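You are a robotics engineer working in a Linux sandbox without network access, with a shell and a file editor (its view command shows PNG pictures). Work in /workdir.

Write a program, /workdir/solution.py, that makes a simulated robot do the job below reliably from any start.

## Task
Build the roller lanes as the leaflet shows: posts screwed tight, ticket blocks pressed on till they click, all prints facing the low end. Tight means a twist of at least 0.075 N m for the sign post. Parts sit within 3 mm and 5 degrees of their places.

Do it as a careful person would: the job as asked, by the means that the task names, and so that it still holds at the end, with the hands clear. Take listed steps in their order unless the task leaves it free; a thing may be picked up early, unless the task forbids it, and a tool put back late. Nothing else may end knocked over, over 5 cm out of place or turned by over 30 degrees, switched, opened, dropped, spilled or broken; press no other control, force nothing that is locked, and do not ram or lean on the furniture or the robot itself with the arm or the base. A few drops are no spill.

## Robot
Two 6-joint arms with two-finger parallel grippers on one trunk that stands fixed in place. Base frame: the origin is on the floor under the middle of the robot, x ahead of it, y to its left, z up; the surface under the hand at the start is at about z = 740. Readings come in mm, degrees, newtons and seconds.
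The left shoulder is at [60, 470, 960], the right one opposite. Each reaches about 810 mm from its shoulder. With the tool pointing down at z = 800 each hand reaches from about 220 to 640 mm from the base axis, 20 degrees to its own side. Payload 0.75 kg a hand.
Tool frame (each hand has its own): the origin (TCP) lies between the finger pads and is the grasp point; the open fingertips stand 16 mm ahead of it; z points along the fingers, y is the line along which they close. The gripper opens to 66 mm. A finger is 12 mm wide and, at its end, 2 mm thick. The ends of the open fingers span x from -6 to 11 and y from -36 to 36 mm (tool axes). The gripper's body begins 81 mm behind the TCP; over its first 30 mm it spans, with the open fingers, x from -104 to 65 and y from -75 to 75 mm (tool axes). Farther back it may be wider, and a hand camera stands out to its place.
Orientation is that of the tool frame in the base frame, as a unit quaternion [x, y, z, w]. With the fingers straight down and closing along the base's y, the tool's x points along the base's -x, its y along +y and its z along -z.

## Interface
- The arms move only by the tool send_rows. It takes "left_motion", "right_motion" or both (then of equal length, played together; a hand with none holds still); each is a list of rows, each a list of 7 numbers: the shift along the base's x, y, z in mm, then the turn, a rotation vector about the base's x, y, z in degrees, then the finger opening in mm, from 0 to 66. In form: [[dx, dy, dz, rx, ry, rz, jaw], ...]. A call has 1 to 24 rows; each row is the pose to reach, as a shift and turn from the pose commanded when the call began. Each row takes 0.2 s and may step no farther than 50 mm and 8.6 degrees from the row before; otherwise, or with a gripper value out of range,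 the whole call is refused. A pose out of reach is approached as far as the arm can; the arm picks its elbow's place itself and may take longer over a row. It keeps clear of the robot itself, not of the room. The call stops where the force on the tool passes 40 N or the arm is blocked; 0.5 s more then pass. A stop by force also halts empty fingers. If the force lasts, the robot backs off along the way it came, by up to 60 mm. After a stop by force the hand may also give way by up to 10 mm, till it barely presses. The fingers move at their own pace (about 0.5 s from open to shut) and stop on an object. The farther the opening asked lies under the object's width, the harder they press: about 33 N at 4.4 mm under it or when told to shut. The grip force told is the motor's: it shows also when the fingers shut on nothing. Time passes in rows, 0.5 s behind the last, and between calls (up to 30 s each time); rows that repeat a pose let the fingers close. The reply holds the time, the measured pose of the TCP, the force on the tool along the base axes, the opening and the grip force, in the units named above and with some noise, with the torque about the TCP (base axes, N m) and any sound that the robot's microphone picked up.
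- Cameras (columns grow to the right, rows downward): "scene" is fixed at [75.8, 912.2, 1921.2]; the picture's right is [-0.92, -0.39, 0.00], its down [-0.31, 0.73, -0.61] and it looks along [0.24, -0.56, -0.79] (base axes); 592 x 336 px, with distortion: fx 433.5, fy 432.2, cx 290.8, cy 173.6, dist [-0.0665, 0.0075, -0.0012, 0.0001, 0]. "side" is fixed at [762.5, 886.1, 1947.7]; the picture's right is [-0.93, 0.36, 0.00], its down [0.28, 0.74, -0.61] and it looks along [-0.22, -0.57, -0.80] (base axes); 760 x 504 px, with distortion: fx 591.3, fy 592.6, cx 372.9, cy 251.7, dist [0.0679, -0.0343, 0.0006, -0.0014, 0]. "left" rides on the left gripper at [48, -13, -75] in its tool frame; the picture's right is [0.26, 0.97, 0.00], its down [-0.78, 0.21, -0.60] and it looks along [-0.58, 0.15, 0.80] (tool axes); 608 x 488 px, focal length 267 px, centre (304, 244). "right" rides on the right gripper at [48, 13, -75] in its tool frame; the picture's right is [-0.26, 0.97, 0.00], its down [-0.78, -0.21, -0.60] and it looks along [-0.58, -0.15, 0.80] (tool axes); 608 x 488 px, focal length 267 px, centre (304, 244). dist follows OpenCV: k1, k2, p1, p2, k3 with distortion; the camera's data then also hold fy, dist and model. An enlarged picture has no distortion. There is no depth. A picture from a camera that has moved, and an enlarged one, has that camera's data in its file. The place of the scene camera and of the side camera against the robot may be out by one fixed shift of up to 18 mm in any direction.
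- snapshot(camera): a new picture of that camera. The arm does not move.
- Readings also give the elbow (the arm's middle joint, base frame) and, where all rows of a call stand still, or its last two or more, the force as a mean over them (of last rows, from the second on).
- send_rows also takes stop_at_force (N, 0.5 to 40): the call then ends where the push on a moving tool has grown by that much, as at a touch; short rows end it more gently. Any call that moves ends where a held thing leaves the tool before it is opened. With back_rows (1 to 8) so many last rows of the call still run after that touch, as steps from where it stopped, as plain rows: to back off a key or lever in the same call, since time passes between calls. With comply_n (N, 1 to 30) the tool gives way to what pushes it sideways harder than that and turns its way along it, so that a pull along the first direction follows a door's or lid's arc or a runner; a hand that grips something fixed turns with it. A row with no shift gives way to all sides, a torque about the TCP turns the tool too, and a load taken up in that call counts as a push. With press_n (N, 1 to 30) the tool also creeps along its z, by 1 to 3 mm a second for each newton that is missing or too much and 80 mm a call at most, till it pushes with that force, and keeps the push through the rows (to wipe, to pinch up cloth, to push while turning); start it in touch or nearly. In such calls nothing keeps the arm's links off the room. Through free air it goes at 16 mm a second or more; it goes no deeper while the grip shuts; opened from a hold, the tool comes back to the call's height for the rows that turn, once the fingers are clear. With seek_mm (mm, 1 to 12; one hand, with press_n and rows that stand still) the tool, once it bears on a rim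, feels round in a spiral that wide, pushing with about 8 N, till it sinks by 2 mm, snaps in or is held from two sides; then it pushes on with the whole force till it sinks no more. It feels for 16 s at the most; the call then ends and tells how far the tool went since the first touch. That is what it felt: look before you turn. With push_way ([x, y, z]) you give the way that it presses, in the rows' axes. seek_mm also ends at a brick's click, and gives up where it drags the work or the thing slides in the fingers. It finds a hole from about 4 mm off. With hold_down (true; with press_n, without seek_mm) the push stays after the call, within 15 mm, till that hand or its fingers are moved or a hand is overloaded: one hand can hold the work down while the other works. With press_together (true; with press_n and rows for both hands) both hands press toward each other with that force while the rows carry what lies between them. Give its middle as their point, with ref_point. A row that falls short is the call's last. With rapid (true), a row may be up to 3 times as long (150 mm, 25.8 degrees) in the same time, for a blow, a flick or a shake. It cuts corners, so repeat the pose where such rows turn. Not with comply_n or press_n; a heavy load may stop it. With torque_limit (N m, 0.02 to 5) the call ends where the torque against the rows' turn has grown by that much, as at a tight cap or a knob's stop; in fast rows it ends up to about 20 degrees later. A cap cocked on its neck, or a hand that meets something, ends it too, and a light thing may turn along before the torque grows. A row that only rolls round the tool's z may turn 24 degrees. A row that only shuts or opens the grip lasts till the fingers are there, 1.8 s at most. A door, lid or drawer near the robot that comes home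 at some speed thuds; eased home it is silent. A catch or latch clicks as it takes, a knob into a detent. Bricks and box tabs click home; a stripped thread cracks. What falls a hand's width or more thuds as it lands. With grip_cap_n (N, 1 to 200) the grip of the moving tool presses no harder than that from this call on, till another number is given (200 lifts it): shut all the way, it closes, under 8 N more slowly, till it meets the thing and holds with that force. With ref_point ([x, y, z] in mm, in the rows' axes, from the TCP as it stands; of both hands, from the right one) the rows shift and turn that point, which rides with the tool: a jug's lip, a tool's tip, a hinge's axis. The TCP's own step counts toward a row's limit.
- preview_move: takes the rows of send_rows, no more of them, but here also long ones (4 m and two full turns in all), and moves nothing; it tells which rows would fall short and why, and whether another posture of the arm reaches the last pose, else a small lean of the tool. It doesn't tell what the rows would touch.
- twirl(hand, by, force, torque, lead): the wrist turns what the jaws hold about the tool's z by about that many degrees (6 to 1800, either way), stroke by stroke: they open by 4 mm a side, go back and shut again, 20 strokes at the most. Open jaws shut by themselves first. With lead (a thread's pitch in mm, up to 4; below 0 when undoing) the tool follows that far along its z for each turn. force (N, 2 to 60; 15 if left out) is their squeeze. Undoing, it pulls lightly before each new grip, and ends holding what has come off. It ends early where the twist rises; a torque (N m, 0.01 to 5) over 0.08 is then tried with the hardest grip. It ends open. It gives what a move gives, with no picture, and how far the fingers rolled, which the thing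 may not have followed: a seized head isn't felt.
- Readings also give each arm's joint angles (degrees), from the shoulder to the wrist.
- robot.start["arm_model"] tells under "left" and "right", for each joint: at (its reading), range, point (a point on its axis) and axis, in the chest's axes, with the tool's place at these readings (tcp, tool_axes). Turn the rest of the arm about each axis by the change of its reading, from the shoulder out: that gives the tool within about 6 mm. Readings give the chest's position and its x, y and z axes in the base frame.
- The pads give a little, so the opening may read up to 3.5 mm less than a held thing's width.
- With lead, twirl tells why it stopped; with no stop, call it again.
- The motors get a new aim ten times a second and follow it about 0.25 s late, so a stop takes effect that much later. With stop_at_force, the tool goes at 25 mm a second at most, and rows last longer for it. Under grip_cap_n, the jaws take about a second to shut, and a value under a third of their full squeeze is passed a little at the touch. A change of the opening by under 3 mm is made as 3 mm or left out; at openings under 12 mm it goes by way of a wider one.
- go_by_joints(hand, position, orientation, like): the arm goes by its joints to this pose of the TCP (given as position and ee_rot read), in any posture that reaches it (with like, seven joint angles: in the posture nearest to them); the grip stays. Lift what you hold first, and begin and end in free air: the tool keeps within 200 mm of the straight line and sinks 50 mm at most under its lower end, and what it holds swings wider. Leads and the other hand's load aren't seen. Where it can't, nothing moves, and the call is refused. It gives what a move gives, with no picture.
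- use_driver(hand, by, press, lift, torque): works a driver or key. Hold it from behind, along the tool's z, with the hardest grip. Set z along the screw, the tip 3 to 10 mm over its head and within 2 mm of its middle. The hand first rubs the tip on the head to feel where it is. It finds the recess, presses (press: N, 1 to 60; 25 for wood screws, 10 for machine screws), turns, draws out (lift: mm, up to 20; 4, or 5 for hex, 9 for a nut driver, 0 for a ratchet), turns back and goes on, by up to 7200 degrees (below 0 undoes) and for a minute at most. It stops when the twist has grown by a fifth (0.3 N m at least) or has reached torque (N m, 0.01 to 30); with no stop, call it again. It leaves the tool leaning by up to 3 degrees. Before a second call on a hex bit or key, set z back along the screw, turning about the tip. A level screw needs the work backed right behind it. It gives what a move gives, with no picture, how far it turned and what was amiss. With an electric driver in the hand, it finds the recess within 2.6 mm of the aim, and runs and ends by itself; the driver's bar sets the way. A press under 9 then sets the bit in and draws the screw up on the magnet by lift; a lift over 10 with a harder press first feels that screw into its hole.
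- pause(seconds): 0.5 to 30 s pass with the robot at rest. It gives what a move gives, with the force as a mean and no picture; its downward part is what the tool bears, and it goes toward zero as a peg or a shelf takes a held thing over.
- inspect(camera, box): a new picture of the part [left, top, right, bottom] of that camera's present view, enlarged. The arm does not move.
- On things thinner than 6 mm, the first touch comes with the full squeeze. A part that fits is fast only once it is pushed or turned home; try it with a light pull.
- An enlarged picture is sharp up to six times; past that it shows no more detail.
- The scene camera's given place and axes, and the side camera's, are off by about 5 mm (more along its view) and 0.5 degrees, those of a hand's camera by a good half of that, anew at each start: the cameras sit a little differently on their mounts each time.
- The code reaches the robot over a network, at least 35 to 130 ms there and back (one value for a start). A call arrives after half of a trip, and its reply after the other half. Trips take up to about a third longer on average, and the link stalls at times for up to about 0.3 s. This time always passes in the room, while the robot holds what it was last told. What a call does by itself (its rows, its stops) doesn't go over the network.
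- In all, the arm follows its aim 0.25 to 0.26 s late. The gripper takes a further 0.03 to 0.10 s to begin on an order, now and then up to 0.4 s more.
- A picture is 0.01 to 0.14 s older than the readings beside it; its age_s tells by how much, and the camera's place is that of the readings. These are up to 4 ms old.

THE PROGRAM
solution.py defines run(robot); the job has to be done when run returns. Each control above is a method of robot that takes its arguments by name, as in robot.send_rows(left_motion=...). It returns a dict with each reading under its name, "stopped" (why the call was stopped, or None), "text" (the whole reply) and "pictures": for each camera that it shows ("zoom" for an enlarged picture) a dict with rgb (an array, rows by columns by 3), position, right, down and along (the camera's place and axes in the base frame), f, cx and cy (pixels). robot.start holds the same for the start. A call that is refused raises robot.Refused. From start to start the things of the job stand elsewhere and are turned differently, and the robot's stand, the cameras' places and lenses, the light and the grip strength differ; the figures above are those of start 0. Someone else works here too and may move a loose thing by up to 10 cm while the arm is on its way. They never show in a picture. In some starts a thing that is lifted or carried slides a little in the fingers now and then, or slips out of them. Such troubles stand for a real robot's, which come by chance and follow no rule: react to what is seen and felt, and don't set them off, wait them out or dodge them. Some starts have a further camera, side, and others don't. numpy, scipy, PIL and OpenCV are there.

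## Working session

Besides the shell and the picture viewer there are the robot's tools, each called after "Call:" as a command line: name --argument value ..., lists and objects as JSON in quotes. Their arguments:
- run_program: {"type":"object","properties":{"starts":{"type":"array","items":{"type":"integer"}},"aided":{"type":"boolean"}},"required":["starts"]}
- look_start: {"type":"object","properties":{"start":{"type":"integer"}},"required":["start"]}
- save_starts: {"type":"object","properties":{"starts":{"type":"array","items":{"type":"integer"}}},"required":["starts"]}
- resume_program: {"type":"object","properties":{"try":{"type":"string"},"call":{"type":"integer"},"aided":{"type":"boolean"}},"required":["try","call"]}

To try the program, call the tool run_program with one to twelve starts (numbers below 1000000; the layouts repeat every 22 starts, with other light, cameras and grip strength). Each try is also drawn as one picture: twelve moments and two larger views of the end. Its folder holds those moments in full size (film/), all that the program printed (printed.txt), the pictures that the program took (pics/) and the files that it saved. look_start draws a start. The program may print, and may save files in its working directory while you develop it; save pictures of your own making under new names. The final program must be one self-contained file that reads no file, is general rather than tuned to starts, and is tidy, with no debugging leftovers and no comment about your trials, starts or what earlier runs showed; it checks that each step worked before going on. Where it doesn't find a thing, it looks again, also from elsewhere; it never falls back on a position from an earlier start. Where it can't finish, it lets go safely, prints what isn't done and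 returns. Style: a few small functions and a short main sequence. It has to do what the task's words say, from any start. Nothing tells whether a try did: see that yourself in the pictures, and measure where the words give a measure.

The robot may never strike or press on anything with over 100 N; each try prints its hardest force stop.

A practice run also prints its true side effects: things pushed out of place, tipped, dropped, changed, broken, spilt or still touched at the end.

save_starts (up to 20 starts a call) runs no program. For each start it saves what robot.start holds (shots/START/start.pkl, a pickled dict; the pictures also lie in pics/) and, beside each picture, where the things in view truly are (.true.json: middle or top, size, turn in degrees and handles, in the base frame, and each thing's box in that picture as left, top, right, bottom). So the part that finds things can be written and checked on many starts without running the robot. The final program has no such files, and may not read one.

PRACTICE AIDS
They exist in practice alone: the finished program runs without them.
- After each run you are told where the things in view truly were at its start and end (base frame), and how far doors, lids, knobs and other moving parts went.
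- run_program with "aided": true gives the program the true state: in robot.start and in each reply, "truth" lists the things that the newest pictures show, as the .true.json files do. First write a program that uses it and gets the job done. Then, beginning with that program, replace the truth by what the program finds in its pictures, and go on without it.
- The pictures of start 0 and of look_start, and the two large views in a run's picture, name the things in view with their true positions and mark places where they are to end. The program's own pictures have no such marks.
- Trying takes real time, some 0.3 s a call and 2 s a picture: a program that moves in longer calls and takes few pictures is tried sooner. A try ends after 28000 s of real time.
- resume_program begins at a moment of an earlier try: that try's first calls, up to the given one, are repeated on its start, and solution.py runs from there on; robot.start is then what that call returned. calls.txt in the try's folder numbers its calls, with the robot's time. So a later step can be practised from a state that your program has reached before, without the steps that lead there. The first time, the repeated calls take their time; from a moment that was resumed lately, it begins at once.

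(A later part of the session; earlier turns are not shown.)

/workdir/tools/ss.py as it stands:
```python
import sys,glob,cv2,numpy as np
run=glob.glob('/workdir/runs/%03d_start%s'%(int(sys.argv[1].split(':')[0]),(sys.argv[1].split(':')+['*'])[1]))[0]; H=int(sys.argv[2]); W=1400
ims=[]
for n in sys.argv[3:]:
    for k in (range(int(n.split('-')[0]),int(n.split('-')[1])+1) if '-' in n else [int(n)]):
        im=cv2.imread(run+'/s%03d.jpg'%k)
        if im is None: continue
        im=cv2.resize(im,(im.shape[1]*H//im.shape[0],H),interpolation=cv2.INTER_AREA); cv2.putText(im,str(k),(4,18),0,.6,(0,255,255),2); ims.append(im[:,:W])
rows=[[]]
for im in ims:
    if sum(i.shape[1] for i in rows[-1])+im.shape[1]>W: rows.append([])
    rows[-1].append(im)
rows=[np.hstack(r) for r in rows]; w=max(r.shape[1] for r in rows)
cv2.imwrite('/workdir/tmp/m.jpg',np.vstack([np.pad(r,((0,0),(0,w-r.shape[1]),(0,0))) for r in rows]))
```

```bash
cd /workdir && for s in 2 16 14; do echo "--- $s"; grep -vE "^\s+\[s|stage|stroke [0-9]" runs/029_start$s/out.txt | cut -c1-230 | grep -E "TROUBLE|==|spot|AUDIT|GAVE|<[0-9]+>|laid|pull" | head -40; done
```

```text
--- 2
  AUDIT deck [-2.    3.07  0.    0.    0.    0.98] []
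== call 75 clock 118.7 real 128 stock
spot inf 2.418792387711914 [526.93 -11.   761.     0.     0.   -89.98] [414.93 -35.   761.     0.     0.   -89.98]
TROUBLE the fingers missed the deck's peg [('build', 1757), ('place_deck', 1707), ('pull_deck', 1676), ('take_peg', 1666), ('close_on', 1331)]
  AUDIT deck [-1.42  3.18  0.    0.    0.    0.88] []
== call 126 clock 208.2 real 205 stock
spot inf 2.4238401544789427 [526.82 -10.43 761.     0.     0.   -89.88] [414.82 -34.43 761.     0.     0.   -90.  ]
TROUBLE the fingers missed the deck's peg [('build', 1757), ('place_deck', 1707), ('pull_deck', 1676), ('take_peg', 1666), ('close_on', 1331)]
  AUDIT deck [-1.39  2.46  0.    0.    0.    0.89] []
== call 175 clock 293.7 real 277 stock
spot inf 2.4429717288316235 [527.54 -10.39 761.     0.     0.   -89.89] [415.54 -34.39 761.     0.     0.   -90.  ]
TROUBLE the fingers missed the deck's peg [('build', 1757), ('place_deck', 1707), ('pull_deck', 1676), ('take_peg', 1666), ('close_on', 1331)]
GAVE UP
--- 16
  AUDIT deck [-1.7  -1.41  0.    0.    0.    0.03] []
== call 75 clock 116.8 real 130 stock
spot inf 2.4638760678972096 [531.61 -19.52 761.     0.     0.   -83.03] [419.61 -43.52 761.     0.     0.   -90.  ]
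TROUBLE the fingers missed the deck's peg [('build', 1757), ('place_deck', 1707), ('pull_deck', 1676), ('take_peg', 1666), ('close_on', 1331)]
  AUDIT deck [-1.89 -1.22  0.    0.    0.    0.04] []
== call 143 clock 232.3 real 227 stock
spot inf 2.4643397041394612 [531.44 -19.73 761.     0.     0.   -83.04] [419.44 -43.73 761.    -0.    -0.   -90.  ]
TROUBLE the fingers missed the deck's peg [('build', 1757), ('place_deck', 1707), ('pull_deck', 1676), ('take_peg', 1666), ('close_on', 1331)]
  AUDIT deck [-1.72 -1.02  0.    0.    0.    0.05] []
== call 193 clock 316.0 real 300 stock
spot inf 2.4594897571142775 [531.22 -19.59 761.     0.     0.   -83.05] [425.22  16.41 761.     0.     0.   -83.05]
TROUBLE the fingers missed the deck's peg [('build', 1757), ('place_deck', 1707), ('pull_deck', 1676), ('take_peg', 1666), ('close_on', 1331)]
GAVE UP
--- 14
  AUDIT deck [-3.97 -1.08  0.    0.    0.    0.54] []
== call 74 clock 116.8 real 132 stock
spot 1.9495344770159286 -0.050465522984071365 [466.62  -4.06 761.    -0.    -0.   -96.54] [466.62  -4.06 761.    -0.    -0.   -96.54]
  AUDIT deck [-3.97 -1.08  0.    0.    0.    0.54] []
== call 76 clock 118.6 real 135 deck
  AUDIT deck [-4.3  -1.04  0.    0.    0.    0.49] [('sign post', [-49.0, 127.0, 63.0], 121.0, 0)]
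== call 110 clock 166.2 real 181 post
  AUDIT deck [-4.41 -1.23  0.    0.    0.    0.39] [('sign post', [-48.0, 126.0, 60.0], 121.0, 0)]
== call 258 clock 456.4 real 437 post
  AUDIT deck [-4.62 -0.4   0.    0.    0.    0.67] [('sign post', [-47.0, 126.0, 60.0], 121.0, 0)]
== call 320 clock 542.2 real 515 post
TROUBLE the fingers missed the post [('build', 1762), ('screw', 1595)]
  AUDIT deck [-3.59 -1.65  0.    0.    0.    0.94] []
== call 430 clock 732.8 real 685 stock
  AUDIT deck [-4.74 -1.42  0.    0.    0.    0.14] [('sign post', [-49.0, 125.0, 60.0], 121.0, 0)]
== call 526 clock 927.7 real 851 post
  AUDIT deck [-4.25 -1.2   0.    0.    0.    0.85] [('side rail', [-96.0, 1.0, 23.0], 0.0, 0)]
== call 589 clock 1025.5 real 952 rail
  AUDIT deck [-4.29 -0.85  0.    0.    0.    0.91] [('side rail', [0.0, -1.0, 23.0], 0.0, 0), ('side rail', [-96.0, 1.0, 23.0], 0.0, 0)]
== call 623 clock 1077.5 real 996 rail
  AUDIT deck [-4.22 -0.09  0.    0.    0.    0.82] [('side rail', [0.0, -1.0, 23.0], 0.0, 0), ('side rail', [-96.0, 1.0, 23.0], 0.0, 0), ('side rail', [97.0, -1.0, 23.0], 0.0, 0)]
== call 653 clock 1115.5 real 1032 rail
  AUDIT deck [-4.6  -0.48  0.    0.    0.    0.94] [('roller', [-46.0, 83.0, 34.0], 180.0, 26)]
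== call 686 clock 1167.3 real 1078 roller
    <690> right hand out of reach, approached as far as the arm can: row 10 (row 10: the arm would meet the robot's body; short by 8.0 mm and 2.0 degrees)
    <693> right hand out of reach, approached as far as the arm can: row 1 (row 1: the arm would meet the robot's body; short by 7.0 mm and 1.0 degrees)
    <694> right hand out of reach, approached as far as the arm can: row 1 (row 1: the arm would meet the robot's body; short by 27.0 mm and 5.0 degrees)
    <695> right hand out of reach, approached as far as the arm can: row 1 (row 1: the arm would meet the robot's body; short by 39.0 mm and 8.0 degrees)
    <696> right hand out of reach, approached as far as the arm can: row 1 (row 1: the arm would meet the robot's body; short by 27.0 mm and 5.0 degrees)
    <697> right hand out of reach, approached as far as the arm can: row 3 (row 3: the arm would meet the robot's body; short by 20.0 mm and 2.0 degrees)
    <698> right hand out of reach, approached as far as the arm can: row 2 (row 2: the arm would meet the robot's body; short by 5.0 mm and 0.0 degrees)
TROUBLE something is in the way to the roller [('build', 1764), ('install', 1513), ('pick', 1345), ('close_on', 1327)]
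  AUDIT deck [-4.84 -0.69  0.    0.    0.    0.83] []
== call 733 clock 1246.2 real 1147 stock
    <736> right hand out of reach, approached as far as the arm can: row 10 (row 10: the arm would meet the robot's body; short by 13.0 mm and 8.0 degrees)
    <739> right hand out of reach, approached as far as the arm can: row 1 (row 1: the arm would meet the robot's body; short by 5.0 mm and 2.0 degrees)
    <740> right hand out of reach, approached as far as the arm can: row 1 (row 1: the arm would meet the robot's body; short by 21.0 mm and 8.0 degrees)
    <741> right hand out of reach, approached as far as the arm can: row 1 (row 1: the arm would meet the robot's body; short by 13.0 mm and 6.0 degrees)
    <742> right hand out of reach, approached as far as the arm can: row 1 (row 1: the arm would meet the robot's body; short by 18.0 mm and 7.0 degrees)
    <743> right hand out of reach, approached as far as the arm can: row 3 (row 3: the arm would meet the robot's body; short by 19.0 mm and 1.0 degrees)
```

View /workdir/runs/029_start4/film.png

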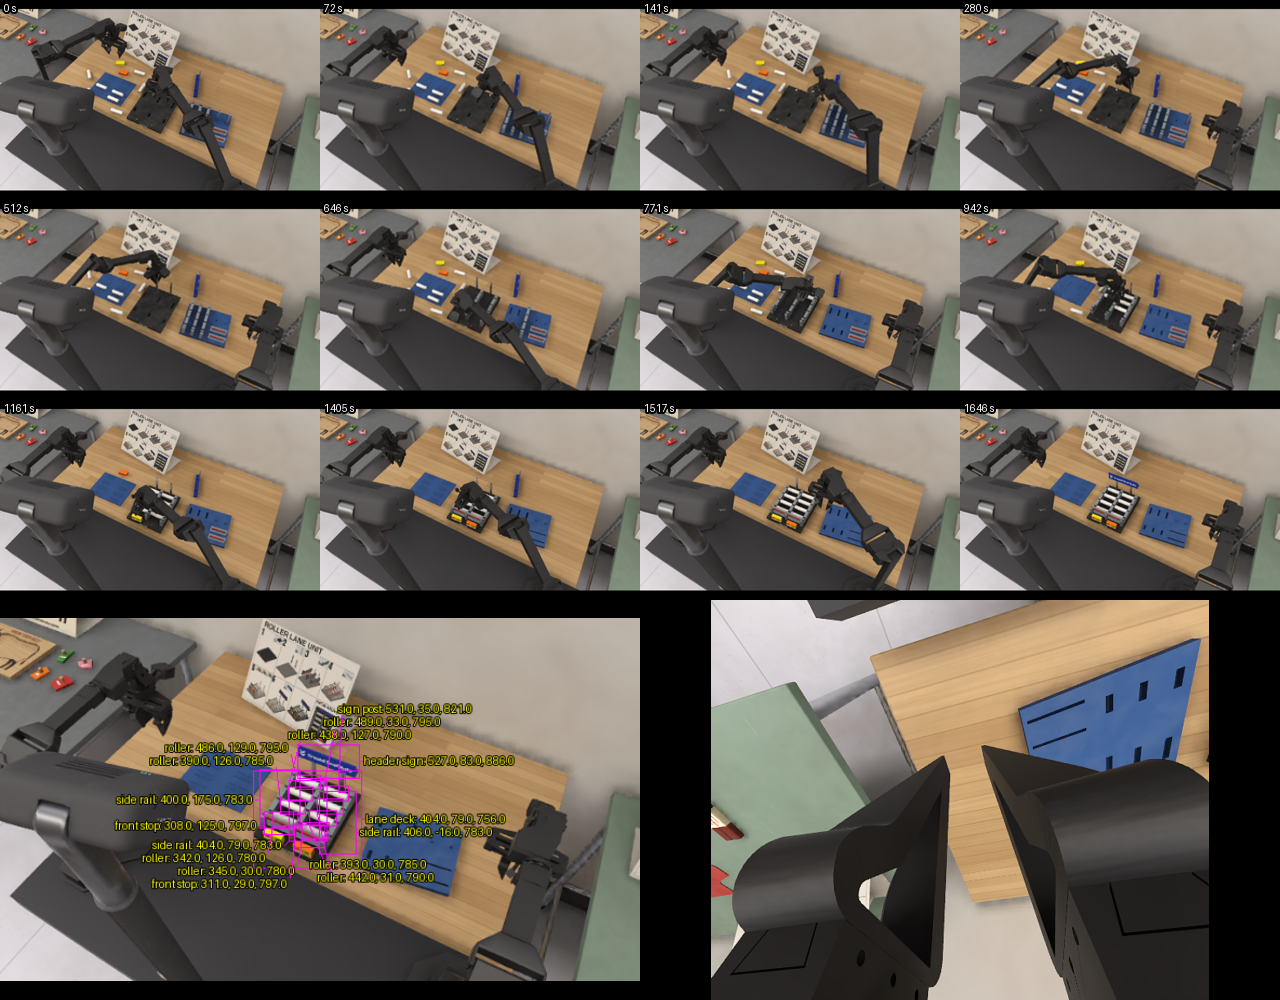

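```bash
cd /workdir && grep -E "TROUBLE|==|seat|lowered|<[0-9]+>|hand over|held" runs/029_start4/out.txt | sed -E 's/ M \[.*\] w/ w/; s/ real [0-9]+//' | cut -c1-125
```

```text
== call 75 clock 117.9 stock
== call 77 clock 119.7 deck
  held post 0.92 237 [-0.61 -0.62  0.33 -0.62  0.12  0.34] [0.16 0.04 0.18 0.4  0.23 0.69]
  lowered [-0.81  0.14 -3.6 ] F [-7.  -6.7  8.9] w 13.7 26.1  
  seat post 0.64 51 [ 0.09  0.02 -0.28 -0.14  0.33 -0.01] [0.81 0.39 1.13 0.36 0.81 1.99]
== call 110 clock 165.5 post
  seat post 0.89 75 [-0.31 -0.35 -0.98  0.59 -0.12 -0.37] [0.33 0.84 0.82 0.75 0.27 1.95]
== call 177 clock 321.4 post
hand over inf 3.4682043696432334 [270.   -15.   985.   -97.7  116.43  77.92] [   5.58    3.22   44.83   31.29 -116.78   18.07
  held post 0.94 159 [-0.53 -1.01  0.16  0.44 -0.1   0.26] [0.06 0.09 0.12 0.65 0.11 0.37]
  lowered [-0.87  0.99 -3.7 ] F [-1.   1.  15.5] w 13.7 26.1  
  seat post 0.89 79 [-0.31 -0.08  1.14 -0.22  0.67  0.07] [0.45 0.24 0.68 0.18 0.36 1.93]
== call 221 clock 391.7 post
  seat post 0.90 62 [-0.29  0.14 -1.05  0.11  0.57 -0.04] [0.85 0.3  1.35 0.18 0.69 1.97]
== call 303 clock 569.3 post
  held rail 0.80 416 [ 0.03  0.08 -0.24  0.07  0.02 -0.04] [0.04 0.03 0.07 0.12 0.08 0.04]
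  lowered [ 0.37 -0.71 -0.17] F [-1.4 -3.  13.4] w 15.5 25.6  
  seat rail 0.89 228 [-0.28  0.33  0.66  0.39  0.46 -0.06] [0.11 0.37 0.69 0.45 0.18 0.08]
== call 335 clock 613.9 rail
  held rail 0.82 375 [ 0.49  1.93 -0.85  1.44 -0.52  0.36] [0.06 0.04 0.07 0.14 0.16 0.09]
  lowered [-0.6  -0.79 -1.63] F [ 4.5 10.2 18.4] w 15.5 25.4  
  seat rail 0.95 186 [-0.08  0.29  0.93  0.33  0.22  0.01] [0.13 0.27 0.3  0.49 0.19 0.11]
== call 362 clock 649.4 rail
hand over inf 1.9103727114268567 [ 350.    -15.    985.   -115.14  -96.62  -30.46] [   0.    -40.67   25.08 -110.4  -110.4   
  held rail 0.82 471 [ 0.96 -0.58 -0.16 -0.22 -0.27 -0.03] [0.02 0.03 0.04 0.05 0.12 0.06]
  lowered [-0.17  0.08 -0.28] F [-0.5  2.2 13.6] w 15.5 26.2  
  seat rail 0.93 277 [-0.01 -0.05  0.01 -0.05 -0.13  0.  ] [0.09 0.17 0.19 0.39 0.16 0.06]
== call 405 clock 722.6 rail
  held roller 0.93 282 [ 0.62 -1.07  0.75  0.43 -0.17  0.58] [0.02 0.12 0.09 0.75 0.11 0.05]
  lowered [ 0.55  1.28 -1.29] F [-3.1  3.6  6.9] w 20.5 26.3  
  seat roller 0.77 56 [ 0.58 -0.38  2.83  0.09  0.66 -0.03] [0.17 0.09 0.97 1.96 0.84 0.24]
== call 438 clock 772.0 roller
  held roller 0.94 281 [-0.25  0.31  0.81 -0.12 -0.05  0.24] [0.02 0.13 0.08 0.75 0.1  0.04]
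  lowered [-0.47  1.06 -0.58] F [-0.5 -0.6  6.6] w 20.5 25.7  
  seat roller 0.91 64 [ 0.55  0.65  1.9   0.13  0.27 -0.05] [0.23 0.1  1.02 1.99 1.09 0.23]
== call 466 clock 811.9 roller
  held roller 0.80 225 [-0.78 -0.05  0.53 -0.   -0.17  0.13] [0.03 0.11 0.09 0.76 0.19 0.14]
  lowered [ 0.17  1.31 -0.67] F [ 3.5 -1.9  7.5] w 20.5 26.1  
  seat roller 0.93 67 [ 1.49  0.63  1.65  0.19 -0.35  0.29] [0.15 0.13 0.78 1.98 1.23 0.27]
== call 494 clock 851.9 roller
  held roller 0.82 229 [ 0.57 -2.16  0.29  0.63 -0.09  0.16] [0.04 0.12 0.1  0.76 0.2  0.15]
  lowered [-0.11  1.8  -0.63] F [1.7 0.7 6.5] w 20.5 26.4  
  seat roller 0.86 72 [ 1.51  0.16  1.84  0.2  -0.7  -0.23] [0.17 0.12 0.82 1.98 1.26 0.26]
== call 524 clock 894.9 roller
  held roller 0.80 226 [ 0.06  0.16  0.97 -0.04 -0.01 -0.08] [0.03 0.12 0.1  0.76 0.19 0.15]
  lowered [ 0.25  1.41 -0.74] F [ 1.6 -1.3  8.1] w 20.5 26.6  
  seat roller 0.88 73 [ 1.48  0.2   1.86  0.26 -0.49 -0.27] [0.18 0.12 0.81 1.97 1.31 0.26]
== call 555 clock 944.0 roller
  held roller 0.83 237 [-0.42 -0.78 -0.46  0.22  0.13  0.08] [0.03 0.11 0.1  0.76 0.19 0.14]
  lowered [-0.01  1.69 -0.07] F [0.7 0.  7.8] w 20.5 26.2  
  seat roller 0.91 77 [-1.5   0.09  1.52 -0.27  0.23 -0.5 ] [0.18 0.12 0.83 1.97 1.25 0.25]
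== call 584 clock 989.0 roller
  held roller 0.85 250 [-1.08 -1.28  0.21  0.52 -0.03  0.23] [0.02 0.17 0.09 0.74 0.12 0.05]
  lowered [ 0.38  0.19 -0.6 ] F [-1.1  2.3  6.8] w 20.5 26.4  
  seat roller 0.95 86 [-0.36  0.3   1.91 -0.14  0.74 -0.41] [0.21 0.15 0.71 1.97 0.77 0.24]
== call 615 clock 1035.4 roller
  held roller 0.82 234 [ 0.78 -0.22  0.58 -0.06 -4.53  0.67] [0.06 0.15 0.09 0.74 0.23 0.14]
  lowered [ 0.43  0.39 -0.58] F [-0.4 -0.5 10.4] w 20.5 25.7  
  seat roller 0.88 73 [ 0.14 -0.45  1.21 -0.31  0.48 -0.27] [0.14 0.11 0.71 1.97 1.34 0.26]
== call 643 clock 1076.7 roller
  held yellow block 0.62 84 [-0.62  0.1   1.34 -0.73  4.29  3.61] [0.33 0.17 0.36 0.43 1.1  0.39]
  held yellow block 0.62 84 [-0.62  0.1   1.34 -0.73  4.29  3.61] [0.33 0.17 0.36 0.43 1.1  0.39]
hand over inf 2.3113760575652247 [270.  15. 985. 145.  -0.   0.] [  14.09    0.     30.66   -0.   -160.     -0.  ]
  held yellow block 0.91 238 [-1.67  0.52  2.43  0.04  7.71  0.23] [0.05 0.05 0.07 0.08 0.34 0.1 ]
  lowered [-1.11 -0.62 -0.2 ] F [ 0.5  0.6 16.3] w 16.9 26.0  
  seat yellow block 1.00 94 [ 0.2   0.57  0.53 -1.03  0.21  2.17] [0.64 0.15 0.73 0.35 1.33 0.25]
== call 693 clock 1162.5 yellow block
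  lowered [-0.05  0.25  0.99] F [-0.6  0.8  9.1] w 0.0 20.6  
    <707> heard: snap
== call 712 clock 1193.0 yellow block
hand over inf 1.2835948554664647 [270.    15.   985.   108.25 -62.5    0.  ] [  15.5    0.    32.  -180.     0.     0. ]
  held orange block 0.96 169 [-0.35  1.1  -0.12  0.1   0.72  0.81] [0.05 0.07 0.12 0.27 0.1  0.11]
    <748> heard: snap
  lowered [-1.15  0.31  0.55] F [ 2.4  4.5 13.8] w 16.9 26.0  heard: snap
  seat orange block 0.95 99 [ 0.36  0.76 -0.38 -0.33 -0.04  0.25] [0.33 0.13 0.68 0.32 0.48 0.21]
== call 755 clock 1262.1 orange block
  held stop 0.85 231 [-0.1  -0.04 -1.53 -0.73 -0.14  0.24] [0.05 0.07 0.33 0.05 0.14 0.05]
  lowered [  0.68  -2.68 -16.38] F [ 0.3 -1.2  9.5] w 7.9 25.8  
  held stop 0.85 234 [ 0.    0.03 -0.01  0.2  -0.32 -0.02] [0.06 0.06 0.32 0.05 0.16 0.05]
  lowered [  0.66  -2.41 -15.8 ] F [0.7 0.2 6.9] w 7.9 25.5  
  held stop 0.84 237 [ 0.15  0.02 -0.15  0.05 -0.82  0.02] [0.06 0.05 0.3  0.05 0.16 0.05]
  lowered [ 0.79 -2.32 -3.02] F [-0.5 -1.4  8.5] w 7.9 25.8  
  seat stop 0.82 129 [ 0.    0.67 -2.3   1.07  0.14 -0.03] [0.85 0.37 1.77 0.4  0.88 0.15]
== call 818 clock 1356.3 stop
  held stop 0.90 393 [-0.37 -0.04 -1.37 -0.39 -0.04 -0.19] [0.17 0.06 0.39 0.05 0.72 0.11]
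  lowered [-0.39 -1.48 -2.36] F [ 5.1  5.  12.6] w 7.9 26.4  
  seat stop 0.75 120 [ 0.16 -0.52  2.49 -0.23  0.35  0.18] [0.84 0.33 1.03 0.36 1.09 0.16]
== call 851 clock 1406.2 stop
TROUBLE the print of the header can't be made out [('build', 1764), ('install', 1511), ('examine', 1306)]
== call 888 clock 1463.8 stock
TROUBLE the print of the header can't be made out [('build', 1764), ('install', 1511), ('examine', 1306)]
== call 924 clock 1518.2 stock
hand over inf 5.736428200952088 [ 270.    -15.    985.   -126.97   46.21   53.88] [   4.2   -17.41   25.     10.68 -122.05 -1
hand over inf 3.1969051875441212 [270.    15.   985.   126.97  46.21 -53.88] [  74.49  -12.     35.46   -0.   -140.     -0.  
  held header 0.80 162 [ 6.92  1.57 -2.96 -0.55 -8.85 -1.78] [0.41 0.05 0.4  0.09 0.58 0.11]
  lowered [ 0.01 -1.69 -2.78] F [2.1 0.6 5. ] w 3.2 25.8  
  seat header 0.80 135 [-0.56 -0.1   1.81 -0.35 -0.31  0.01] [0.43 0.12 0.88 0.23 0.37 0.08]
== call 989 clock 1641.5 header
```

```bash
cd /workdir && awk '/== call 755/,/== call 851/' runs/029_start4/out.txt | grep -E "over|stage|fixture|grip" | cut -c1-110 | head -60; awk '/== call 851/,/== call 989/' runs/029_start4/out.txt | cut -c1-170 | grep -v stage
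```

```text
  fixture holder 1 0.87 294 [ 0.55 -0.22 -0.83 -0.3   0.17 -0.04] [0.11 0.23 0.44 0.06 0.12 0.07]
  at grip [0.26 0.98 0.56]
  fixture deck 1 0.77 552 [-0.27  0.55 -0.02  0.53  0.05 -0.  ] [0.05 0.09 0.13 0.09 0.08 0.04]
  over [-0.03 -0.25 -0.31] [-0.17 -0.08  0.31]
    stage 46.4 [ 0.75 -0.78 -0.04] [0.5 0.8 2.6]
    stage 39.4 [ 0.96 -0.81 -0.3 ] [1.2 0.7 2.7]
    stage 32.3 [ 0.8  -0.87 -0.73] [1.5 0.8 2.8]
    stage 25.2 [ 1.18 -0.44 -0.13] [0.9 1.3 2.8]
    stage 18.2 [ 1.28 -0.53 -0.34] [0.8 1.5 3.4]
    stage 11.1 [ 0.68 -2.68 -5.25] [ 0.3 -1.2  9.5]
  fixture deck 1 0.77 554 [-0.23  0.24  0.25  0.45  0.24 -0.1 ] [0.05 0.09 0.13 0.1  0.09 0.04]
  over [ 0.08 -0.21 -0.01] [ 0.14  0.16 -0.04]
    stage 46.4 [ 0.48 -0.28 -0.04] [-0.3  0.3  2.8]
    stage 39.4 [ 0.75 -0.16  0.4 ] [-0.5 -1.   2.2]
    stage 32.3 [ 0.68 -0.97  0.75] [0.5 1.1 2.3]
    stage 25.2 [ 0.83 -1.01  0.11] [0.2 1.  3. ]
    stage 18.2 [ 1.32 -0.4  -0.07] [0.6 0.8 3.1]
    stage 11.1 [ 0.66 -2.41 -4.67] [0.7 0.2 6.9]
  fixture deck 1 0.77 528 [ 0.22  0.4   0.18  0.41  0.05 -0.1 ] [0.07 0.09 0.13 0.09 0.1  0.04]
  over [ 0.04 -0.47 -0.34] [-0.04  0.27 -0.16]
    stage 46.4 [0.52 0.03 0.09] [ 0.3 -1.3  1.7]
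    stage 39.4 [ 0.81 -0.52  0.68] [-0.5 -0.5  2.4]
    stage 32.3 [ 0.78 -0.75  0.19] [0.1 0.8 2.7]
    stage 25.2 [ 0.84 -0.9  -0.85] [0.6 0.5 3.1]
    stage 18.2 [ 0.98 -0.66 -0.5 ] [0.8 1.3 3.2]
    stage 11.1 [ 0.92 -0.95 -0.44] [0.7 2.3 3.2]
    stage 4.1 [ 0.95 -0.66 -0.26] [1.1 1.4 1.9]
    stage -3.0 [ 0.79 -2.32 -6.02] [-0.5 -1.4  8.5]
  fixture deck 1 0.74 743 [ 0.07 -0.67  1.18  0.36  0.39  0.25] [0.05 0.08 0.11 0.07 0.08 0.03]
  fixture holder 1 0.88 299 [-0.14 -0.93 -0.67 -0.06  0.    0.1 ] [0.12 0.12 0.2  0.07 0.1  0.04]
  at grip [-0.57 -0.1   0.49]
  fixture deck 1 0.85 386 [0.23 0.05 0.75 0.12 0.2  0.09] [0.06 0.1  0.15 0.12 0.1  0.05]
  over [0.15 0.17 0.1 ] [-0.01 -0.03 -0.21]
    stage 46.4 [ 0.25 -0.27 -1.46] [1.2 2.  3.6]
    stage 39.4 [ 0.15 -0.46 -2.12] [1.7 1.8 2.7]
    stage 32.3 [ 0.41 -0.08 -0.32] [1.1 3.2 1.9]
    stage 25.2 [-0.04 -0.52 -0.87] [ 0.5 -0.9  2.3]
    stage 18.2 [ 0.3  -0.45 -1.52] [1.4 0.7 2.9]
    stage 11.1 [ 0.61  0.27 -0.1 ] [-0.5 -1.4  1.6]
    stage 4.1 [ 0.82  1.01 -0.57] [0.7 0.5 2.3]
    stage -3.0 [-0.39 -1.48 -5.36] [ 5.1  5.  12.6]
  fixture deck 1 0.78 664 [ 0.31  0.    0.13 -0.05  0.    0.19] [0.07 0.07 0.12 0.08 0.1  0.03]
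== call 851 clock 1406.2 real 1387 stop
  part header 0.74 148 [-0.04  1.07 -1.5   0.57 -0.33  0.  ] [0.13 0.37 0.49 0.19 0.26 0.2 ]
    [s107]
  marks [0. 0.]
TROUBLE the print of the header can't be made out [('build', 1764), ('install', 1511), ('examine', 1306)]
    [s108]
    [s109]
  locate deck [0.94]
  locate mat [1.15]
  locate holder [1.17]
  locate header [0.99]
  AUDIT deck [-1.26 -1.12  0.    0.    0.    0.85] []
== call 888 clock 1463.8 real 1439 stock
  part header 0.74 149 [-0.26  1.87 -2.28  0.49 -0.15 -0.07] [0.12 0.36 0.46 0.19 0.25 0.19]
    [s110]
  marks [0. 0.]
TROUBLE the print of the header can't be made out [('build', 1764), ('install', 1511), ('examine', 1306)]
    [s111]
    [s112]
  locate deck [0.95]
  locate mat [1.15]
  locate holder [1.17]
  locate header [0.99]
  AUDIT deck [-1.91 -1.75  0.    0.    0.    0.91] []
== call 924 clock 1518.2 real 1488 stock
  part header 0.75 151 [ 0.48  0.93 -1.39  0.51 -0.37  0.11] [0.12 0.34 0.45 0.18 0.23 0.17]
    [s113]
  marks [1. 0.]
plan header [695.85 -78.62 763.81] 11.0 right [0 0] [-36.46 -12.    38.49   0.   130.     0.  ]
  part header 0.82 123 [-0.13 -0.32  1.47 -0.31  0.26  0.04] [0.49 0.1  0.31 0.19 0.17 0.07]
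    [s114]
  at grip [-0.66 -0.37 -0.37]
  shut F [-10.   -7.1   4.6] M [0.07, -0.18, 0.11] w 3.2 25.8  
  lifted F [ 9.3  7.8 -7.8] M [0.1, -0.16, 0.14] w 3.2 25.6  
hand over inf 5.736428200952088 [ 270.    -15.    985.   -126.97   46.21   53.88] [   4.2   -17.41   25.     10.68 -122.05 -122.05]
  part header 0.86 114 [  2.65 -10.57   0.91  -0.15   2.28   5.45] [0.81 0.47 0.17 1.08 0.17 0.51]
    [s115]
  at grip [ 0.37  0.01 -0.62]
  shut F [-1.8  4.7  0.8] M [-0.09, 0.09, -0.25] w 49.3 25.8  
  has it F [-1.8  4.7  0.8] M [-0.09, 0.09, -0.25] w 49.3 25.8  
hand over inf 3.1969051875441212 [270.    15.   985.   126.97  46.21 -53.88] [  74.49  -12.     35.46   -0.   -140.     -0.  ]
  part header 0.58 72 [  7.32  11.36  -1.18   4.91   1.11 -10.36] [0.85 1.19 0.62 0.5  0.45 0.39]
    [s116]
  at grip [1.07 0.24 0.63]
  shut F [-1.9 -3.5  1. ] M [-0.05, -0.21, 0.2] w 4.0 25.9  
  has it F [-1.9 -3.5  1. ] M [-0.05, -0.21, 0.2] w 4.0 25.9  
insert right 1.5
  held header 0.80 162 [ 6.92  1.57 -2.96 -0.55 -8.85 -1.78] [0.41 0.05 0.4  0.09 0.58 0.11]
    [s117]
  fixture deck 1 0.86 508 [ 0.59 -1.71  0.6  -0.71  0.52  0.17] [0.19 0.22 0.31 0.14 0.11 0.08]
    [s118]
  over [-0.32 -0.04 -0.85] [ 0.05 -0.09  0.01]
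  lowered [ 0.01 -1.69 -2.78] F [2.1 0.6 5. ] M [-0.11, 0.02, 0.15] w 3.2 25.8  
  fixture deck 1 0.85 622 [ 0.11  0.32  0.9  -0.45  0.32  0.06] [0.15 0.14 0.21 0.06 0.12 0.04]
    [s119]
  seat header 0.80 135 [-0.56 -0.1   1.81 -0.35 -0.31  0.01] [0.43 0.12 0.88 0.23 0.37 0.08]
    [s120]
  AUDIT deck [-2.6  -0.34  0.    0.    0.    0.68] [('header sign', [0.0, 123.0, 125.0], 0.0, 0)]
== call 989 clock 1641.5 real 1620 header
```

```bash
cd /workdir && python3 tools/ss.py 29:4 300 107 113 114 115 116 117 120
```

```text
(no output)
```

View /workdir/tmp/m.jpg

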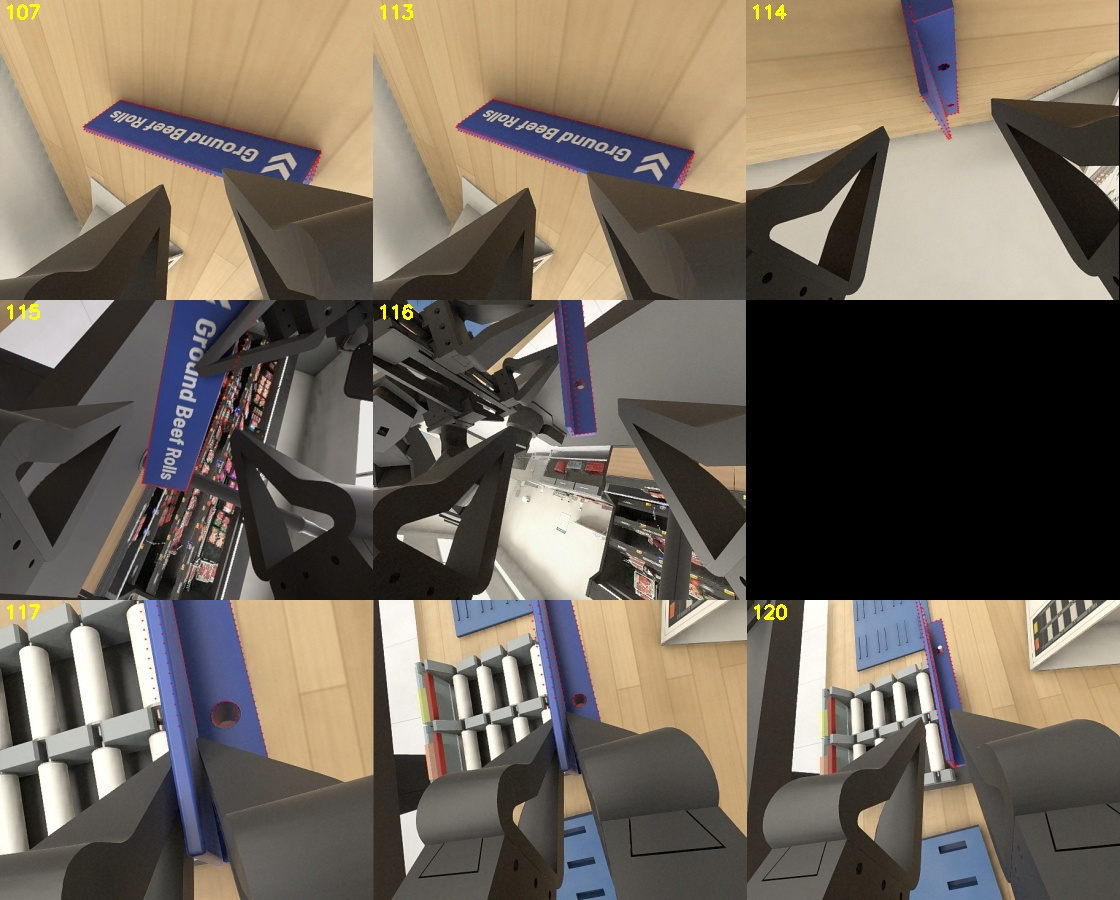

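```bash
cd /workdir && awk '/^spot/{c++} c==1' runs/029_start2/out.txt | head -12 | cut -c1-170;  awk '/^spot/{c++} c==1' runs/029_start16/out.txt | head -32 | cut -c1-170; echo; awk '/== call 76/,/== call 526/' runs/029_start14/out.txt | grep -vE "stage|\[s|locate" | sed -E 's/F \[.*\] M/M/' | cut -c1-110 | awk 'NR<75'
```

```text
spot inf 2.418792387711914 [526.93 -11.   761.     0.     0.   -89.98] [414.93 -35.   761.     0.     0.   -89.98]
  fixture deck 2 0.73 262 [ 1.34  1.4   1.29 -0.14  0.13  0.11] [0.1  0.13 0.13 0.09 0.13 0.04]
    [s001]
  at grip [ 0.13 -0.26  0.6 ]
  shut F [-7.1  6.2  2.1] M [-0.05, -0.21, 0.08] w 0.0 25.8  
TROUBLE the fingers missed the deck's peg [('build', 1757), ('place_deck', 1707), ('pull_deck', 1676), ('take_peg', 1666), ('close_on', 1331)]
    [s002]
    [s003]
  locate deck [1.11]
  locate mat [1.09]
  locate holder [0.99]
  locate yellow block [1.07]
spot inf 2.4638760678972096 [531.61 -19.52 761.     0.     0.   -83.03] [419.61 -43.52 761.     0.     0.   -90.  ]
plan roller [319.7   60.68 750.73] 0.4 left [0 0] [ -2.5   0.    9.5 180.    0.    0. ]
  part roller 0.87 86 [-2.03 -0.49  0.35 -0.01  0.12 -0.03] [0.15 0.08 0.53 1.45 0.65 0.2 ]
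    [s001]
  at grip [ 0.81 -0.04  0.42]
  shut F [ 0.7 -0.8  1.7] M [0.1, 0.02, -0.02] w 20.4 32.3  
  lifted F [ 3.3 -5.2 -5.5] M [-0.14, -0.01, 0.0] w 20.4 32.1  
  over [-0.36  0.13 -0.11] [-0.03 -0.03 -0.12]
    stage 2.5 [-0.16  0.22 -0.74] [1.8 0.3 2.2]
    stage -3.0 [-0.85 -0.03 -3.66] [ 0.1  0.3 12.4]
  lowered [-0.85 -0.03 -0.66] F [ 0.1  0.3 12.4] M [-0.04, 0.3, 0.08] w 20.4 32.3  
  fixture deck 2 0.85 303 [ 0.17 -1.29  0.35  0.25  0.04  0.06] [0.07 0.09 0.23 0.08 0.2  0.04]
    [s002]
  at grip [ 0.28 -0.27 -0.06]
  shut F [-3.9  5.   1.7] M [0.11, 0.08, -0.1] w 0.0 22.2  
TROUBLE the fingers missed the deck's peg [('build', 1757), ('place_deck', 1707), ('pull_deck', 1676), ('take_peg', 1666), ('close_on', 1331)]
    [s003]
    [s004]
  locate deck [1.1]
  locate mat [1.08]
  locate holder [1.]
  locate yellow block [1.24]
  locate orange block [1.26]
  locate header [0.93]
  locate roller [1.05 1.01 1.02 1.02 1.04 1.04 1.03 1.01]
  AUDIT deck [-1.89 -1.22  0.    0.    0.    0.04] []
== call 143 clock 232.3 real 227 stock

== call 76 clock 118.6 real 135 deck
plan post [ 497.74 -350.55  815.5 ] 4.1 right [0 0] [  -5.99   -1.61   71.94 -156.29  -20.58  -72.88]
  fixture holder 1 0.94 797 [-0.64  0.21  0.57  0.02  0.27 -0.01] [0.04 0.06 0.11 0.05 0.04 0.02]
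  at grip [-0.43  0.31 -0.63]
  shut M [-0.01, 0.01, 0.0] w 13.2 33.6  
  lifted M [0.11, -0.02, 0.15] w 13.2 33.4  
insert right 2.4
  held post 0.76 169 [ 0.11 -0.38  0.16 -0.1  -0.11 -0.25] [0.08 0.1  0.1  0.57 0.14 0.5 ]
  fixture deck 2 0.99 74 [ 0.62 -0.77  0.38 -0.03 -0.08 -0.01] [0.2  0.29 0.64 0.41 0.4  0.12]
  over [-0.11  0.14  1.38] [-0.12  0.08  0.27]
  lowered [-1.19 -0.65 -3.04] M [0.06, -0.12, 0.01] w 13.6 33.1  
  fixture deck 2 0.85 286 [-0.17 -0.25  0.07 -0.21  0.18  0.06] [0.11 0.11 0.23 0.1  0.11 0.06]
  seat post 0.88 61 [ 0.28 -0.19  2.12 -0.31  0.25  0.12] [0.53 0.37 1.46 0.25 0.37 1.97]
  AUDIT deck [-4.3  -1.04  0.    0.    0.    0.49] [('sign post', [-49.0, 127.0, 63.0], 121.0, 0)]
== call 110 clock 166.2 real 181 post
stroke left 9 40.00000000000001
  fixture deck 2 0.84 239 [-0.36  0.05  0.16 -0.14 -0.   -0.22] [0.23 0.25 0.42 0.18 0.09 0.12]
  stroke 64 [-0.   -0.18  0.66] M [0.01, -0.26, 0.06] w 13.6 32.8  
  stroke 128 [-0.11  0.38  0.21] M [0.05, -0.18, 0.04] w 13.4 32.9  
  stroke 192 [ 0.12  0.38 -0.16] M [0.06, -0.21, 0.11] w 13.6 32.9  
  stroke 256 [-0.48  0.42  0.04] M [-0.05, -0.18, 0.08] w 13.4 32.7  
  stroke 320 [-0.48 -0.01  0.79] M [-0.03, -0.19, 0.1] w 13.6 32.7  
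  stroke 384 [ 0.85 -2.78  4.61] M [0.0, -0.37, 0.11] w 13.6 33.2  
  stroke 448 [-0.18  0.37 -0.02] M [0.09, -0.22, 0.06] w 13.4 33.0  
  stroke 512 [-0.3   0.59  0.79] M [0.02, -0.22, 0.05] w 13.6 32.6  
  stroke 576 [-0.24  0.93  0.27] M [-0.06, -0.29, 0.11] w 13.6 33.1  
  stroke 640 [-0.3  -0.06  0.37] M [0.09, -0.18, 0.11] w 13.6 32.8  
  stroke 704 [ 0.21 -0.58  3.56] M [0.1, -0.22, 0.1] w 13.6 32.6  
  stroke 768 [-0.33  1.31  0.04] M [-0.06, -0.24, 0.13] w 13.4 33.1  
  stroke 832 [ 0.   -0.26  0.61] M [0.01, -0.11, 0.07] w 13.6 33.1  
  stroke 896 [-0.34  0.93 -0.15] M [-0.08, -0.25, 0.1] w 13.6 33.4  
  stroke 960 [-0.18 -0.02 -0.33] M [-0.01, -0.21, 0.09] w 13.6 33.2  
  stroke 1024 [-0.35 -0.79  0.83] M [0.14, -0.15, 0.05] w 13.6 33.0  
  stroke 1088 [-1.16  1.36  0.34] M [-0.04, -0.15, 0.08] w 13.2 33.4  
  stroke 1152 [-0.29  0.09  0.18] M [-0.05, -0.14, 0.13] w 13.4 33.2  
  stroke 1216 [-0.67  0.78 -1.12] M [-0.07, -0.1, 0.06] w 13.2 32.7  
  stroke 1280 [-0.48  0.29  0.81] M [0.02, -0.2, 0.11] w 13.4 32.8  
  stroke 1344 [-0.57  0.89  0.15] M [-0.06, 0.0, 0.09] w 13.4 32.9  
  stroke 1408 [-0.68  0.35 -0.09] M [-0.03, -0.1, 0.12] w 13.4 33.6  
  stroke 1472 [-0.7   0.64  1.09] M [-0.07, -0.13, 0.05] w 13.2 32.7  
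  stroke 1536 [-0.51  0.51  0.13] M [-0.08, -0.19, 0.15] w 13.4 32.9  
  stroke 1600 [-0.42 -0.74  0.34] M [0.06, -0.23, 0.15] w 13.4 33.4  
  stroke 1664 [-0.49  0.43  0.63] M [-0.1, 0.03, 0.09] w 13.4 32.9  
  stroke 1728 [-0.5   0.79  0.76] M [-0.13, -0.03, 0.13] w 13.4 32.6  
  stroke 1792 [-0.88  0.56 -0.07] M [-0.04, -0.08, 0.12] w 13.4 33.1  
  stroke 1856 [-0.67  0.18  0.97] M [-0.1, -0.04, 0.13] w 13.4 32.8  
  stroke 1920 [-0.34 -1.21  1.69] M [0.0, -0.21, 0.18] w 13.4 33.6  
  fixture deck 2 0.90 207 [ 0.35  1.15  0.59 -0.55  0.02  0.32] [0.26 0.37 0.29 0.19 0.09 0.13]
  seat post 0.88 74 [ 0.28 -0.17  0.13 -0.09 -0.16 -0.29] [0.84 0.36 0.68 0.3  0.72 1.95]
  AUDIT deck [-4.41 -1.23  0.    0.    0.    0.39] [('sign post', [-48.0, 126.0, 60.0], 121.0, 0)]
== call 258 clock 456.4 real 437 post
plan post [ 522.16 -399.13  815.5 ] 1.7 right [0 0] [ -0.83   0.    76.45   0.   150.     0.  ]
  fixture holder 1 0.92 311 [ 0.02  0.23  0.09 -0.03  0.1   0.01] [0.12 0.31 0.38 0.06 0.11 0.09]
  at grip [ 1.31  0.2  -0.46]
  shut M [0.01, 0.12, -0.12] w 13.6 33.2  
  lifted M [0.06, -0.2, 0.14] w 13.6 33.2  
insert right 1.0
  held post 0.87 202 [-1.14 -1.3   0.94 -0.59 -0.23  0.31] [0.2  0.06 0.21 0.4  0.28 0.69]
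  fixture deck 2 0.85 272 [-0.95 -0.9  -0.12 -0.36 -0.05 -0.19] [0.25 0.19 0.47 0.13 0.14 0.11]
  over [1.44 0.73 1.7 ] [ 0.18 -0.19 -0.08]
  lowered [ -0.04  -2.2  -11.06] M [0.19, -0.27, -0.04] w 13.6 32.6  
insert right 0.9
  held post 0.86 190 [-0.34  0.14 -0.3   0.66  0.94 -0.39] [0.25 0.08 0.25 0.4  0.38 0.69]
  fixture deck 2 0.97 313 [ 0.44  0.39 -0.32 -0.06  0.18  0.04] [0.19 0.15 0.4  0.13 0.12 0.1 ]
  over [-1.14 -1.24 -1.69] [-0.24  0.03  0.26]
  lowered [-1.11 -0.17 -3.47] M [0.17, -0.21, -0.03] w 13.6 33.4  
  fixture deck 2 0.85 326 [ 0.72 -0.33  0.38 -0.27 -0.01 -0.13] [0.16 0.14 0.34 0.11 0.09 0.08]
  seat post 0.69 62 [ 0.11  0.12 -0.19  0.13  0.41  0.05] [0.85 0.21 1.07 0.17 0.83 2.  ]
  AUDIT deck [-4.62 -0.4   0.    0.    0.    0.67] [('sign post', [-47.0, 126.0, 60.0], 121.0, 0)]
== call 320 clock 542.2 real 515 post
stroke right 12 29.999999999999993
  fixture deck 2 0.82 325 [-0.45 -0.17  0.39 -0.38 -0.02 -0.06] [0.16 0.14 0.31 0.11 0.08 0.08]
  stroke 88 [-0.01 -0.03  0.74] M [0.17, 0.05, 0.05] w 13.6 33.1  
  stroke 176 [-0.32 -0.12  1.11] M [0.26, -0.04, 0.14] w 13.6 33.0  
```

```bash
cd /workdir && for s in 14 4; do grep -E "stroke|TROUBLE the fingers|seat post" runs/029_start$s/out.txt | awk '/^stroke/{printf "\n%s\n",$0;next} /stroke/{match($0,/M \[[^]]*\]/); m=substr($0,RSTART,RLENGTH); n=split(m,a,","); gsub(/\]/,"",a[3]); match($0,/w [0-9.]+/); printf "%s:%s(%s) ",$2,a[3],substr($0,RSTART+2,RLENGTH-2); next} {printf "\n%s",substr($0,1,80)}'; done; echo; awk '/== call 320/,/== call 430/' runs/029_start14/out.txt | grep stroke | tail -8 | cut -c1-100
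```

```text
  seat post 0.88 61 [ 0.28 -0.19  2.12 -0.31  0.25  0.12] [0.53 0.37 1.46 0.25 0
stroke left 9 40.00000000000001
64: 0.06(13.6) 128: 0.04(13.4) 192: 0.11(13.6) 256: 0.08(13.4) 320: 0.1(13.6) 384: 0.11(13.6) 448: 0.06(13.4) 512: 0.05(13.6) 576: 0.11(13.6) 640: 0.11(13.6) 704: 0.1(13.6) 768: 0.13(13.4) 832: 0.07(13.6) 896: 0.1(13.6) 960: 0.09(13.6) 1024: 0.05(13.6) 1088: 0.08(13.2) 1152: 0.13(13.4) 1216: 0.06(13.2) 1280: 0.11(13.4) 1344: 0.09(13.4) 1408: 0.12(13.4) 1472: 0.05(13.2) 1536: 0.15(13.4) 1600: 0.15(13.4) 1664: 0.09(13.4) 1728: 0.13(13.4) 1792: 0.12(13.4) 1856: 0.13(13.4) 1920: 0.18(13.4) 
  seat post 0.88 74 [ 0.28 -0.17  0.13 -0.09 -0.16 -0.29] [0.84 0.36 0.68 0.3  0
  seat post 0.69 62 [ 0.11  0.12 -0.19  0.13  0.41  0.05] [0.85 0.21 1.07 0.17 0
stroke right 12 29.999999999999993
88: 0.05(13.6) 176: 0.14(13.6) 264: 0.06(13.6) 352: 0.04(13.6) 440: 0.13(13.6) 528: 0.11(13.6) 616: 0.09(13.4) 704: 0.04(13.6) 792: 0.09(13.6) 880: 0.05(13.8) 968: 0.09(11.6) 1056: 0.2(13.6) 1144: 0.26(9.2) 1232: 0.37(7.6) 
TROUBLE the fingers missed the post [('build', 1762), ('screw', 1595)]
stroke right 14 29.999999999999993
104: 0.24(13.6) 208: 0.23(13.6) 312: 0.22(13.6) 416: 0.22(13.6) 520: 0.2(13.6) 624: 0.24(13.6) 728: 0.26(13.6) 832: 0.2(13.6) 936: 0.2(13.6) 1040: 0.21(13.8) 1144: 0.21(13.6) 1248: 0.27(13.6) 1352: 0.2(13.6) 1456: 0.2(13.6) 1560: 0.24(13.6) 1664: 0.23(13.6) 1768: 0.25(13.6) 1872: 0.29(13.6) 1976: 0.21(13.6) 
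  seat post 0.89 79 [ 0.2   0.17 -0.56 -0.16  0.11 -0.01] [0.29 0.3  0.68 0.26 0
  seat post 0.64 51 [ 0.09  0.02 -0.28 -0.14  0.33 -0.01] [0.81 0.39 1.13 0.36 0
stroke left 15 29.999999999999993
112: 0.13(13.7) 224: 0.12(13.7) 336: 0.12(13.7) 448: 0.12(13.7) 560: 0.14(13.7) 672: 0.13(13.7) 784: 0.17(13.7) 896: 0.15(13.7) 1008: 0.12(13.7) 1120: 0.3(13.7) 1232: 0.32(13.7) 1344: 0.28(13.7) 
  seat post 0.89 75 [-0.31 -0.35 -0.98  0.59 -0.12 -0.37] [0.33 0.84 0.82 0.75 0
  seat post 0.89 79 [-0.31 -0.08  1.14 -0.22  0.67  0.07] [0.45 0.24 0.68 0.18 0
stroke left 22 9.999999999999975
168: 0.12(14.0) 336: 0.11(14.0) 504: 0.08(13.7) 672: 0.11(13.7) 840: 0.08(13.7) 1008: 0.1(13.7) 1176: 0.16(13.7) 1344: 0.21(13.7) 1512: 0.18(13.7) 1680: 0.18(13.7) 1848: 0.23(13.7) 
  seat post 0.90 62 [-0.29  0.14 -1.05  0.11  0.57 -0.04] [0.85 0.3  1.35 0.18 0
  stroke 616 [-1.49  1.38 -0.55] F [-15.  -15.8   5.5] M [0.13, -0.05, 0.09] w 13.4 32.7  
  stroke 704 [0.26 2.85 4.77] F [-15.  -16.   -0.1] M [0.33, -0.05, 0.04] w 13.6 33.1  
  stroke 792 [-0.09  3.33  7.2 ] F [-13.4 -15.   -3.5] M [0.42, -0.04, 0.09] w 13.6 32.6  
  stroke 880 [ 1.18  4.9  13.64] F [-13.6 -15.3  -9.3] M [0.49, -0.08, 0.05] w 13.8 33.0  
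  stroke 968 [-6.66  7.26 -1.77] F [ -8.1 -14.    5.2] M [0.11, -0.06, 0.09] w 11.6 33.0  
  stroke 1056 [-2.34  7.64  7.78] F [-15.4 -17.7   0.5] M [0.14, -0.02, 0.2] w 13.6 33.0  
  stroke 1144 [-10.75  10.56  -1.26] F [ -6.3 -13.5   3. ] M [0.19, -0.08, 0.26] w 9.2 31.9  
  stroke 1232 [-10.47  18.76   4.92] F [-10.  -20.4   0. ] M [0.26, 0.02, 0.37] w 7.6 32.9  
```

```bash
cd /workdir && python3 tools/ss.py 29:2 330 2 && cp tmp/m.jpg tmp/m1.jpg && python3 tools/ss.py 29:16 330 3 && python3 -c "
import cv2,numpy as np
cv2.imwrite('tmp/m.jpg',np.hstack([cv2.imread('tmp/m1.jpg'),cv2.imread('tmp/m.jpg')]))"; awk '/== call 653/,0' runs/029_start14/out.txt | grep -vE "stage|\[s|locate|<[0-9]+>" | cut -c1-150 | head -40
```

```text
== call 653 clock 1115.5 real 1032 rail
plan roller [404.86 209.51 756.45] 1.6 left [0 0] [ -4.11   0.     8.92 179.32   0.    15.69]
  part roller 0.93 94 [-0.31  1.39  1.16  0.08 -0.09 -0.03] [0.11 0.08 0.46 1.49 0.94 0.19]
  at grip [-0.17  0.1  -0.98]
  shut F [ 3.5 -3.   6.1] M [0.12, 0.19, 0.07] w 20.4 33.1  
  lifted F [-0.6 -0.4 -5.6] M [-0.04, -0.11, -0.01] w 20.4 33.5  
insert left 1.3
  held roller 0.85 223 [-0.19 -0.06  0.53  0.01 -0.35  0.08] [0.03 0.13 0.09 0.75 0.19 0.13]
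  fixture deck 1 0.92 243 [-0.68 -0.1   0.93 -0.42  0.19 -0.04] [0.08 0.09 0.21 0.12 0.11 0.08]
  over [0.17 0.48 0.68] [-0.04 -0.19 -0.04]
  lowered [-0.59  1.64 -1.33] F [ 2.  -2.   4.6] M [0.07, 0.2, 0.04] w 20.4 32.6  
  fixture deck 1 0.89 413 [ 1.06  0.47  1.03 -0.21 -0.27 -0.09] [0.07 0.06 0.17 0.1  0.08 0.05]
  seat roller 0.88 67 [1.13 0.38 1.23 0.   0.08 0.2 ] [0.16 0.2  0.71 1.98 1.19 0.38]
  AUDIT deck [-4.6  -0.48  0.    0.    0.    0.94] [('roller', [-46.0, 83.0, 34.0], 180.0, 26)]
== call 686 clock 1167.3 real 1078 roller
plan roller [279.5  185.31 750.62] 3.3 right [0 0] [   8.02    0.      5.67   -0.   -140.     -0.  ]
  part roller 0.95 90 [1.06 0.06 1.97 0.05 0.09 0.42] [0.25 0.27 0.66 1.49 0.73 0.35]
  at grip [ -5.18  40.7  -62.76]
TROUBLE something is in the way to the roller [('build', 1764), ('install', 1513), ('pick', 1345), ('close_on', 1327)]
  AUDIT deck [-4.84 -0.69  0.    0.    0.    0.83] []
== call 733 clock 1246.2 real 1147 stock
plan roller [279.2  185.26 750.54] 3.3 right [0 0] [   8.02    0.      5.67   -0.   -140.     -0.  ]
  part roller 0.95 90 [ 0.6  -0.24  1.66  0.02  0.31  0.9 ] [0.23 0.19 0.68 1.49 0.75 0.29]
  at grip [ 11.05  28.8  -70.38]
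TROUBLE something is in the way to the roller [('build', 1764), ('install', 1513), ('pick', 1345), ('close_on', 1327)]
  AUDIT deck [-4.62 -0.8   0.    0.    0.    0.77] []
== call 779 clock 1320.2 real 1216 stock
plan roller [279.24 185.42 750.96] 3.3 right [0 0] [   8.02    0.      5.67   -0.   -140.     -0.  ]
  part roller 0.94 88 [ 1.28 -0.02  1.45  0.04  0.07  0.74] [0.23 0.2  0.66 1.49 0.77 0.3 ]
  at grip [ 10.98  31.76 -68.82]
TROUBLE something is in the way to the roller [('build', 1764), ('install', 1513), ('pick', 1345), ('close_on', 1327)]
GAVE UP
```

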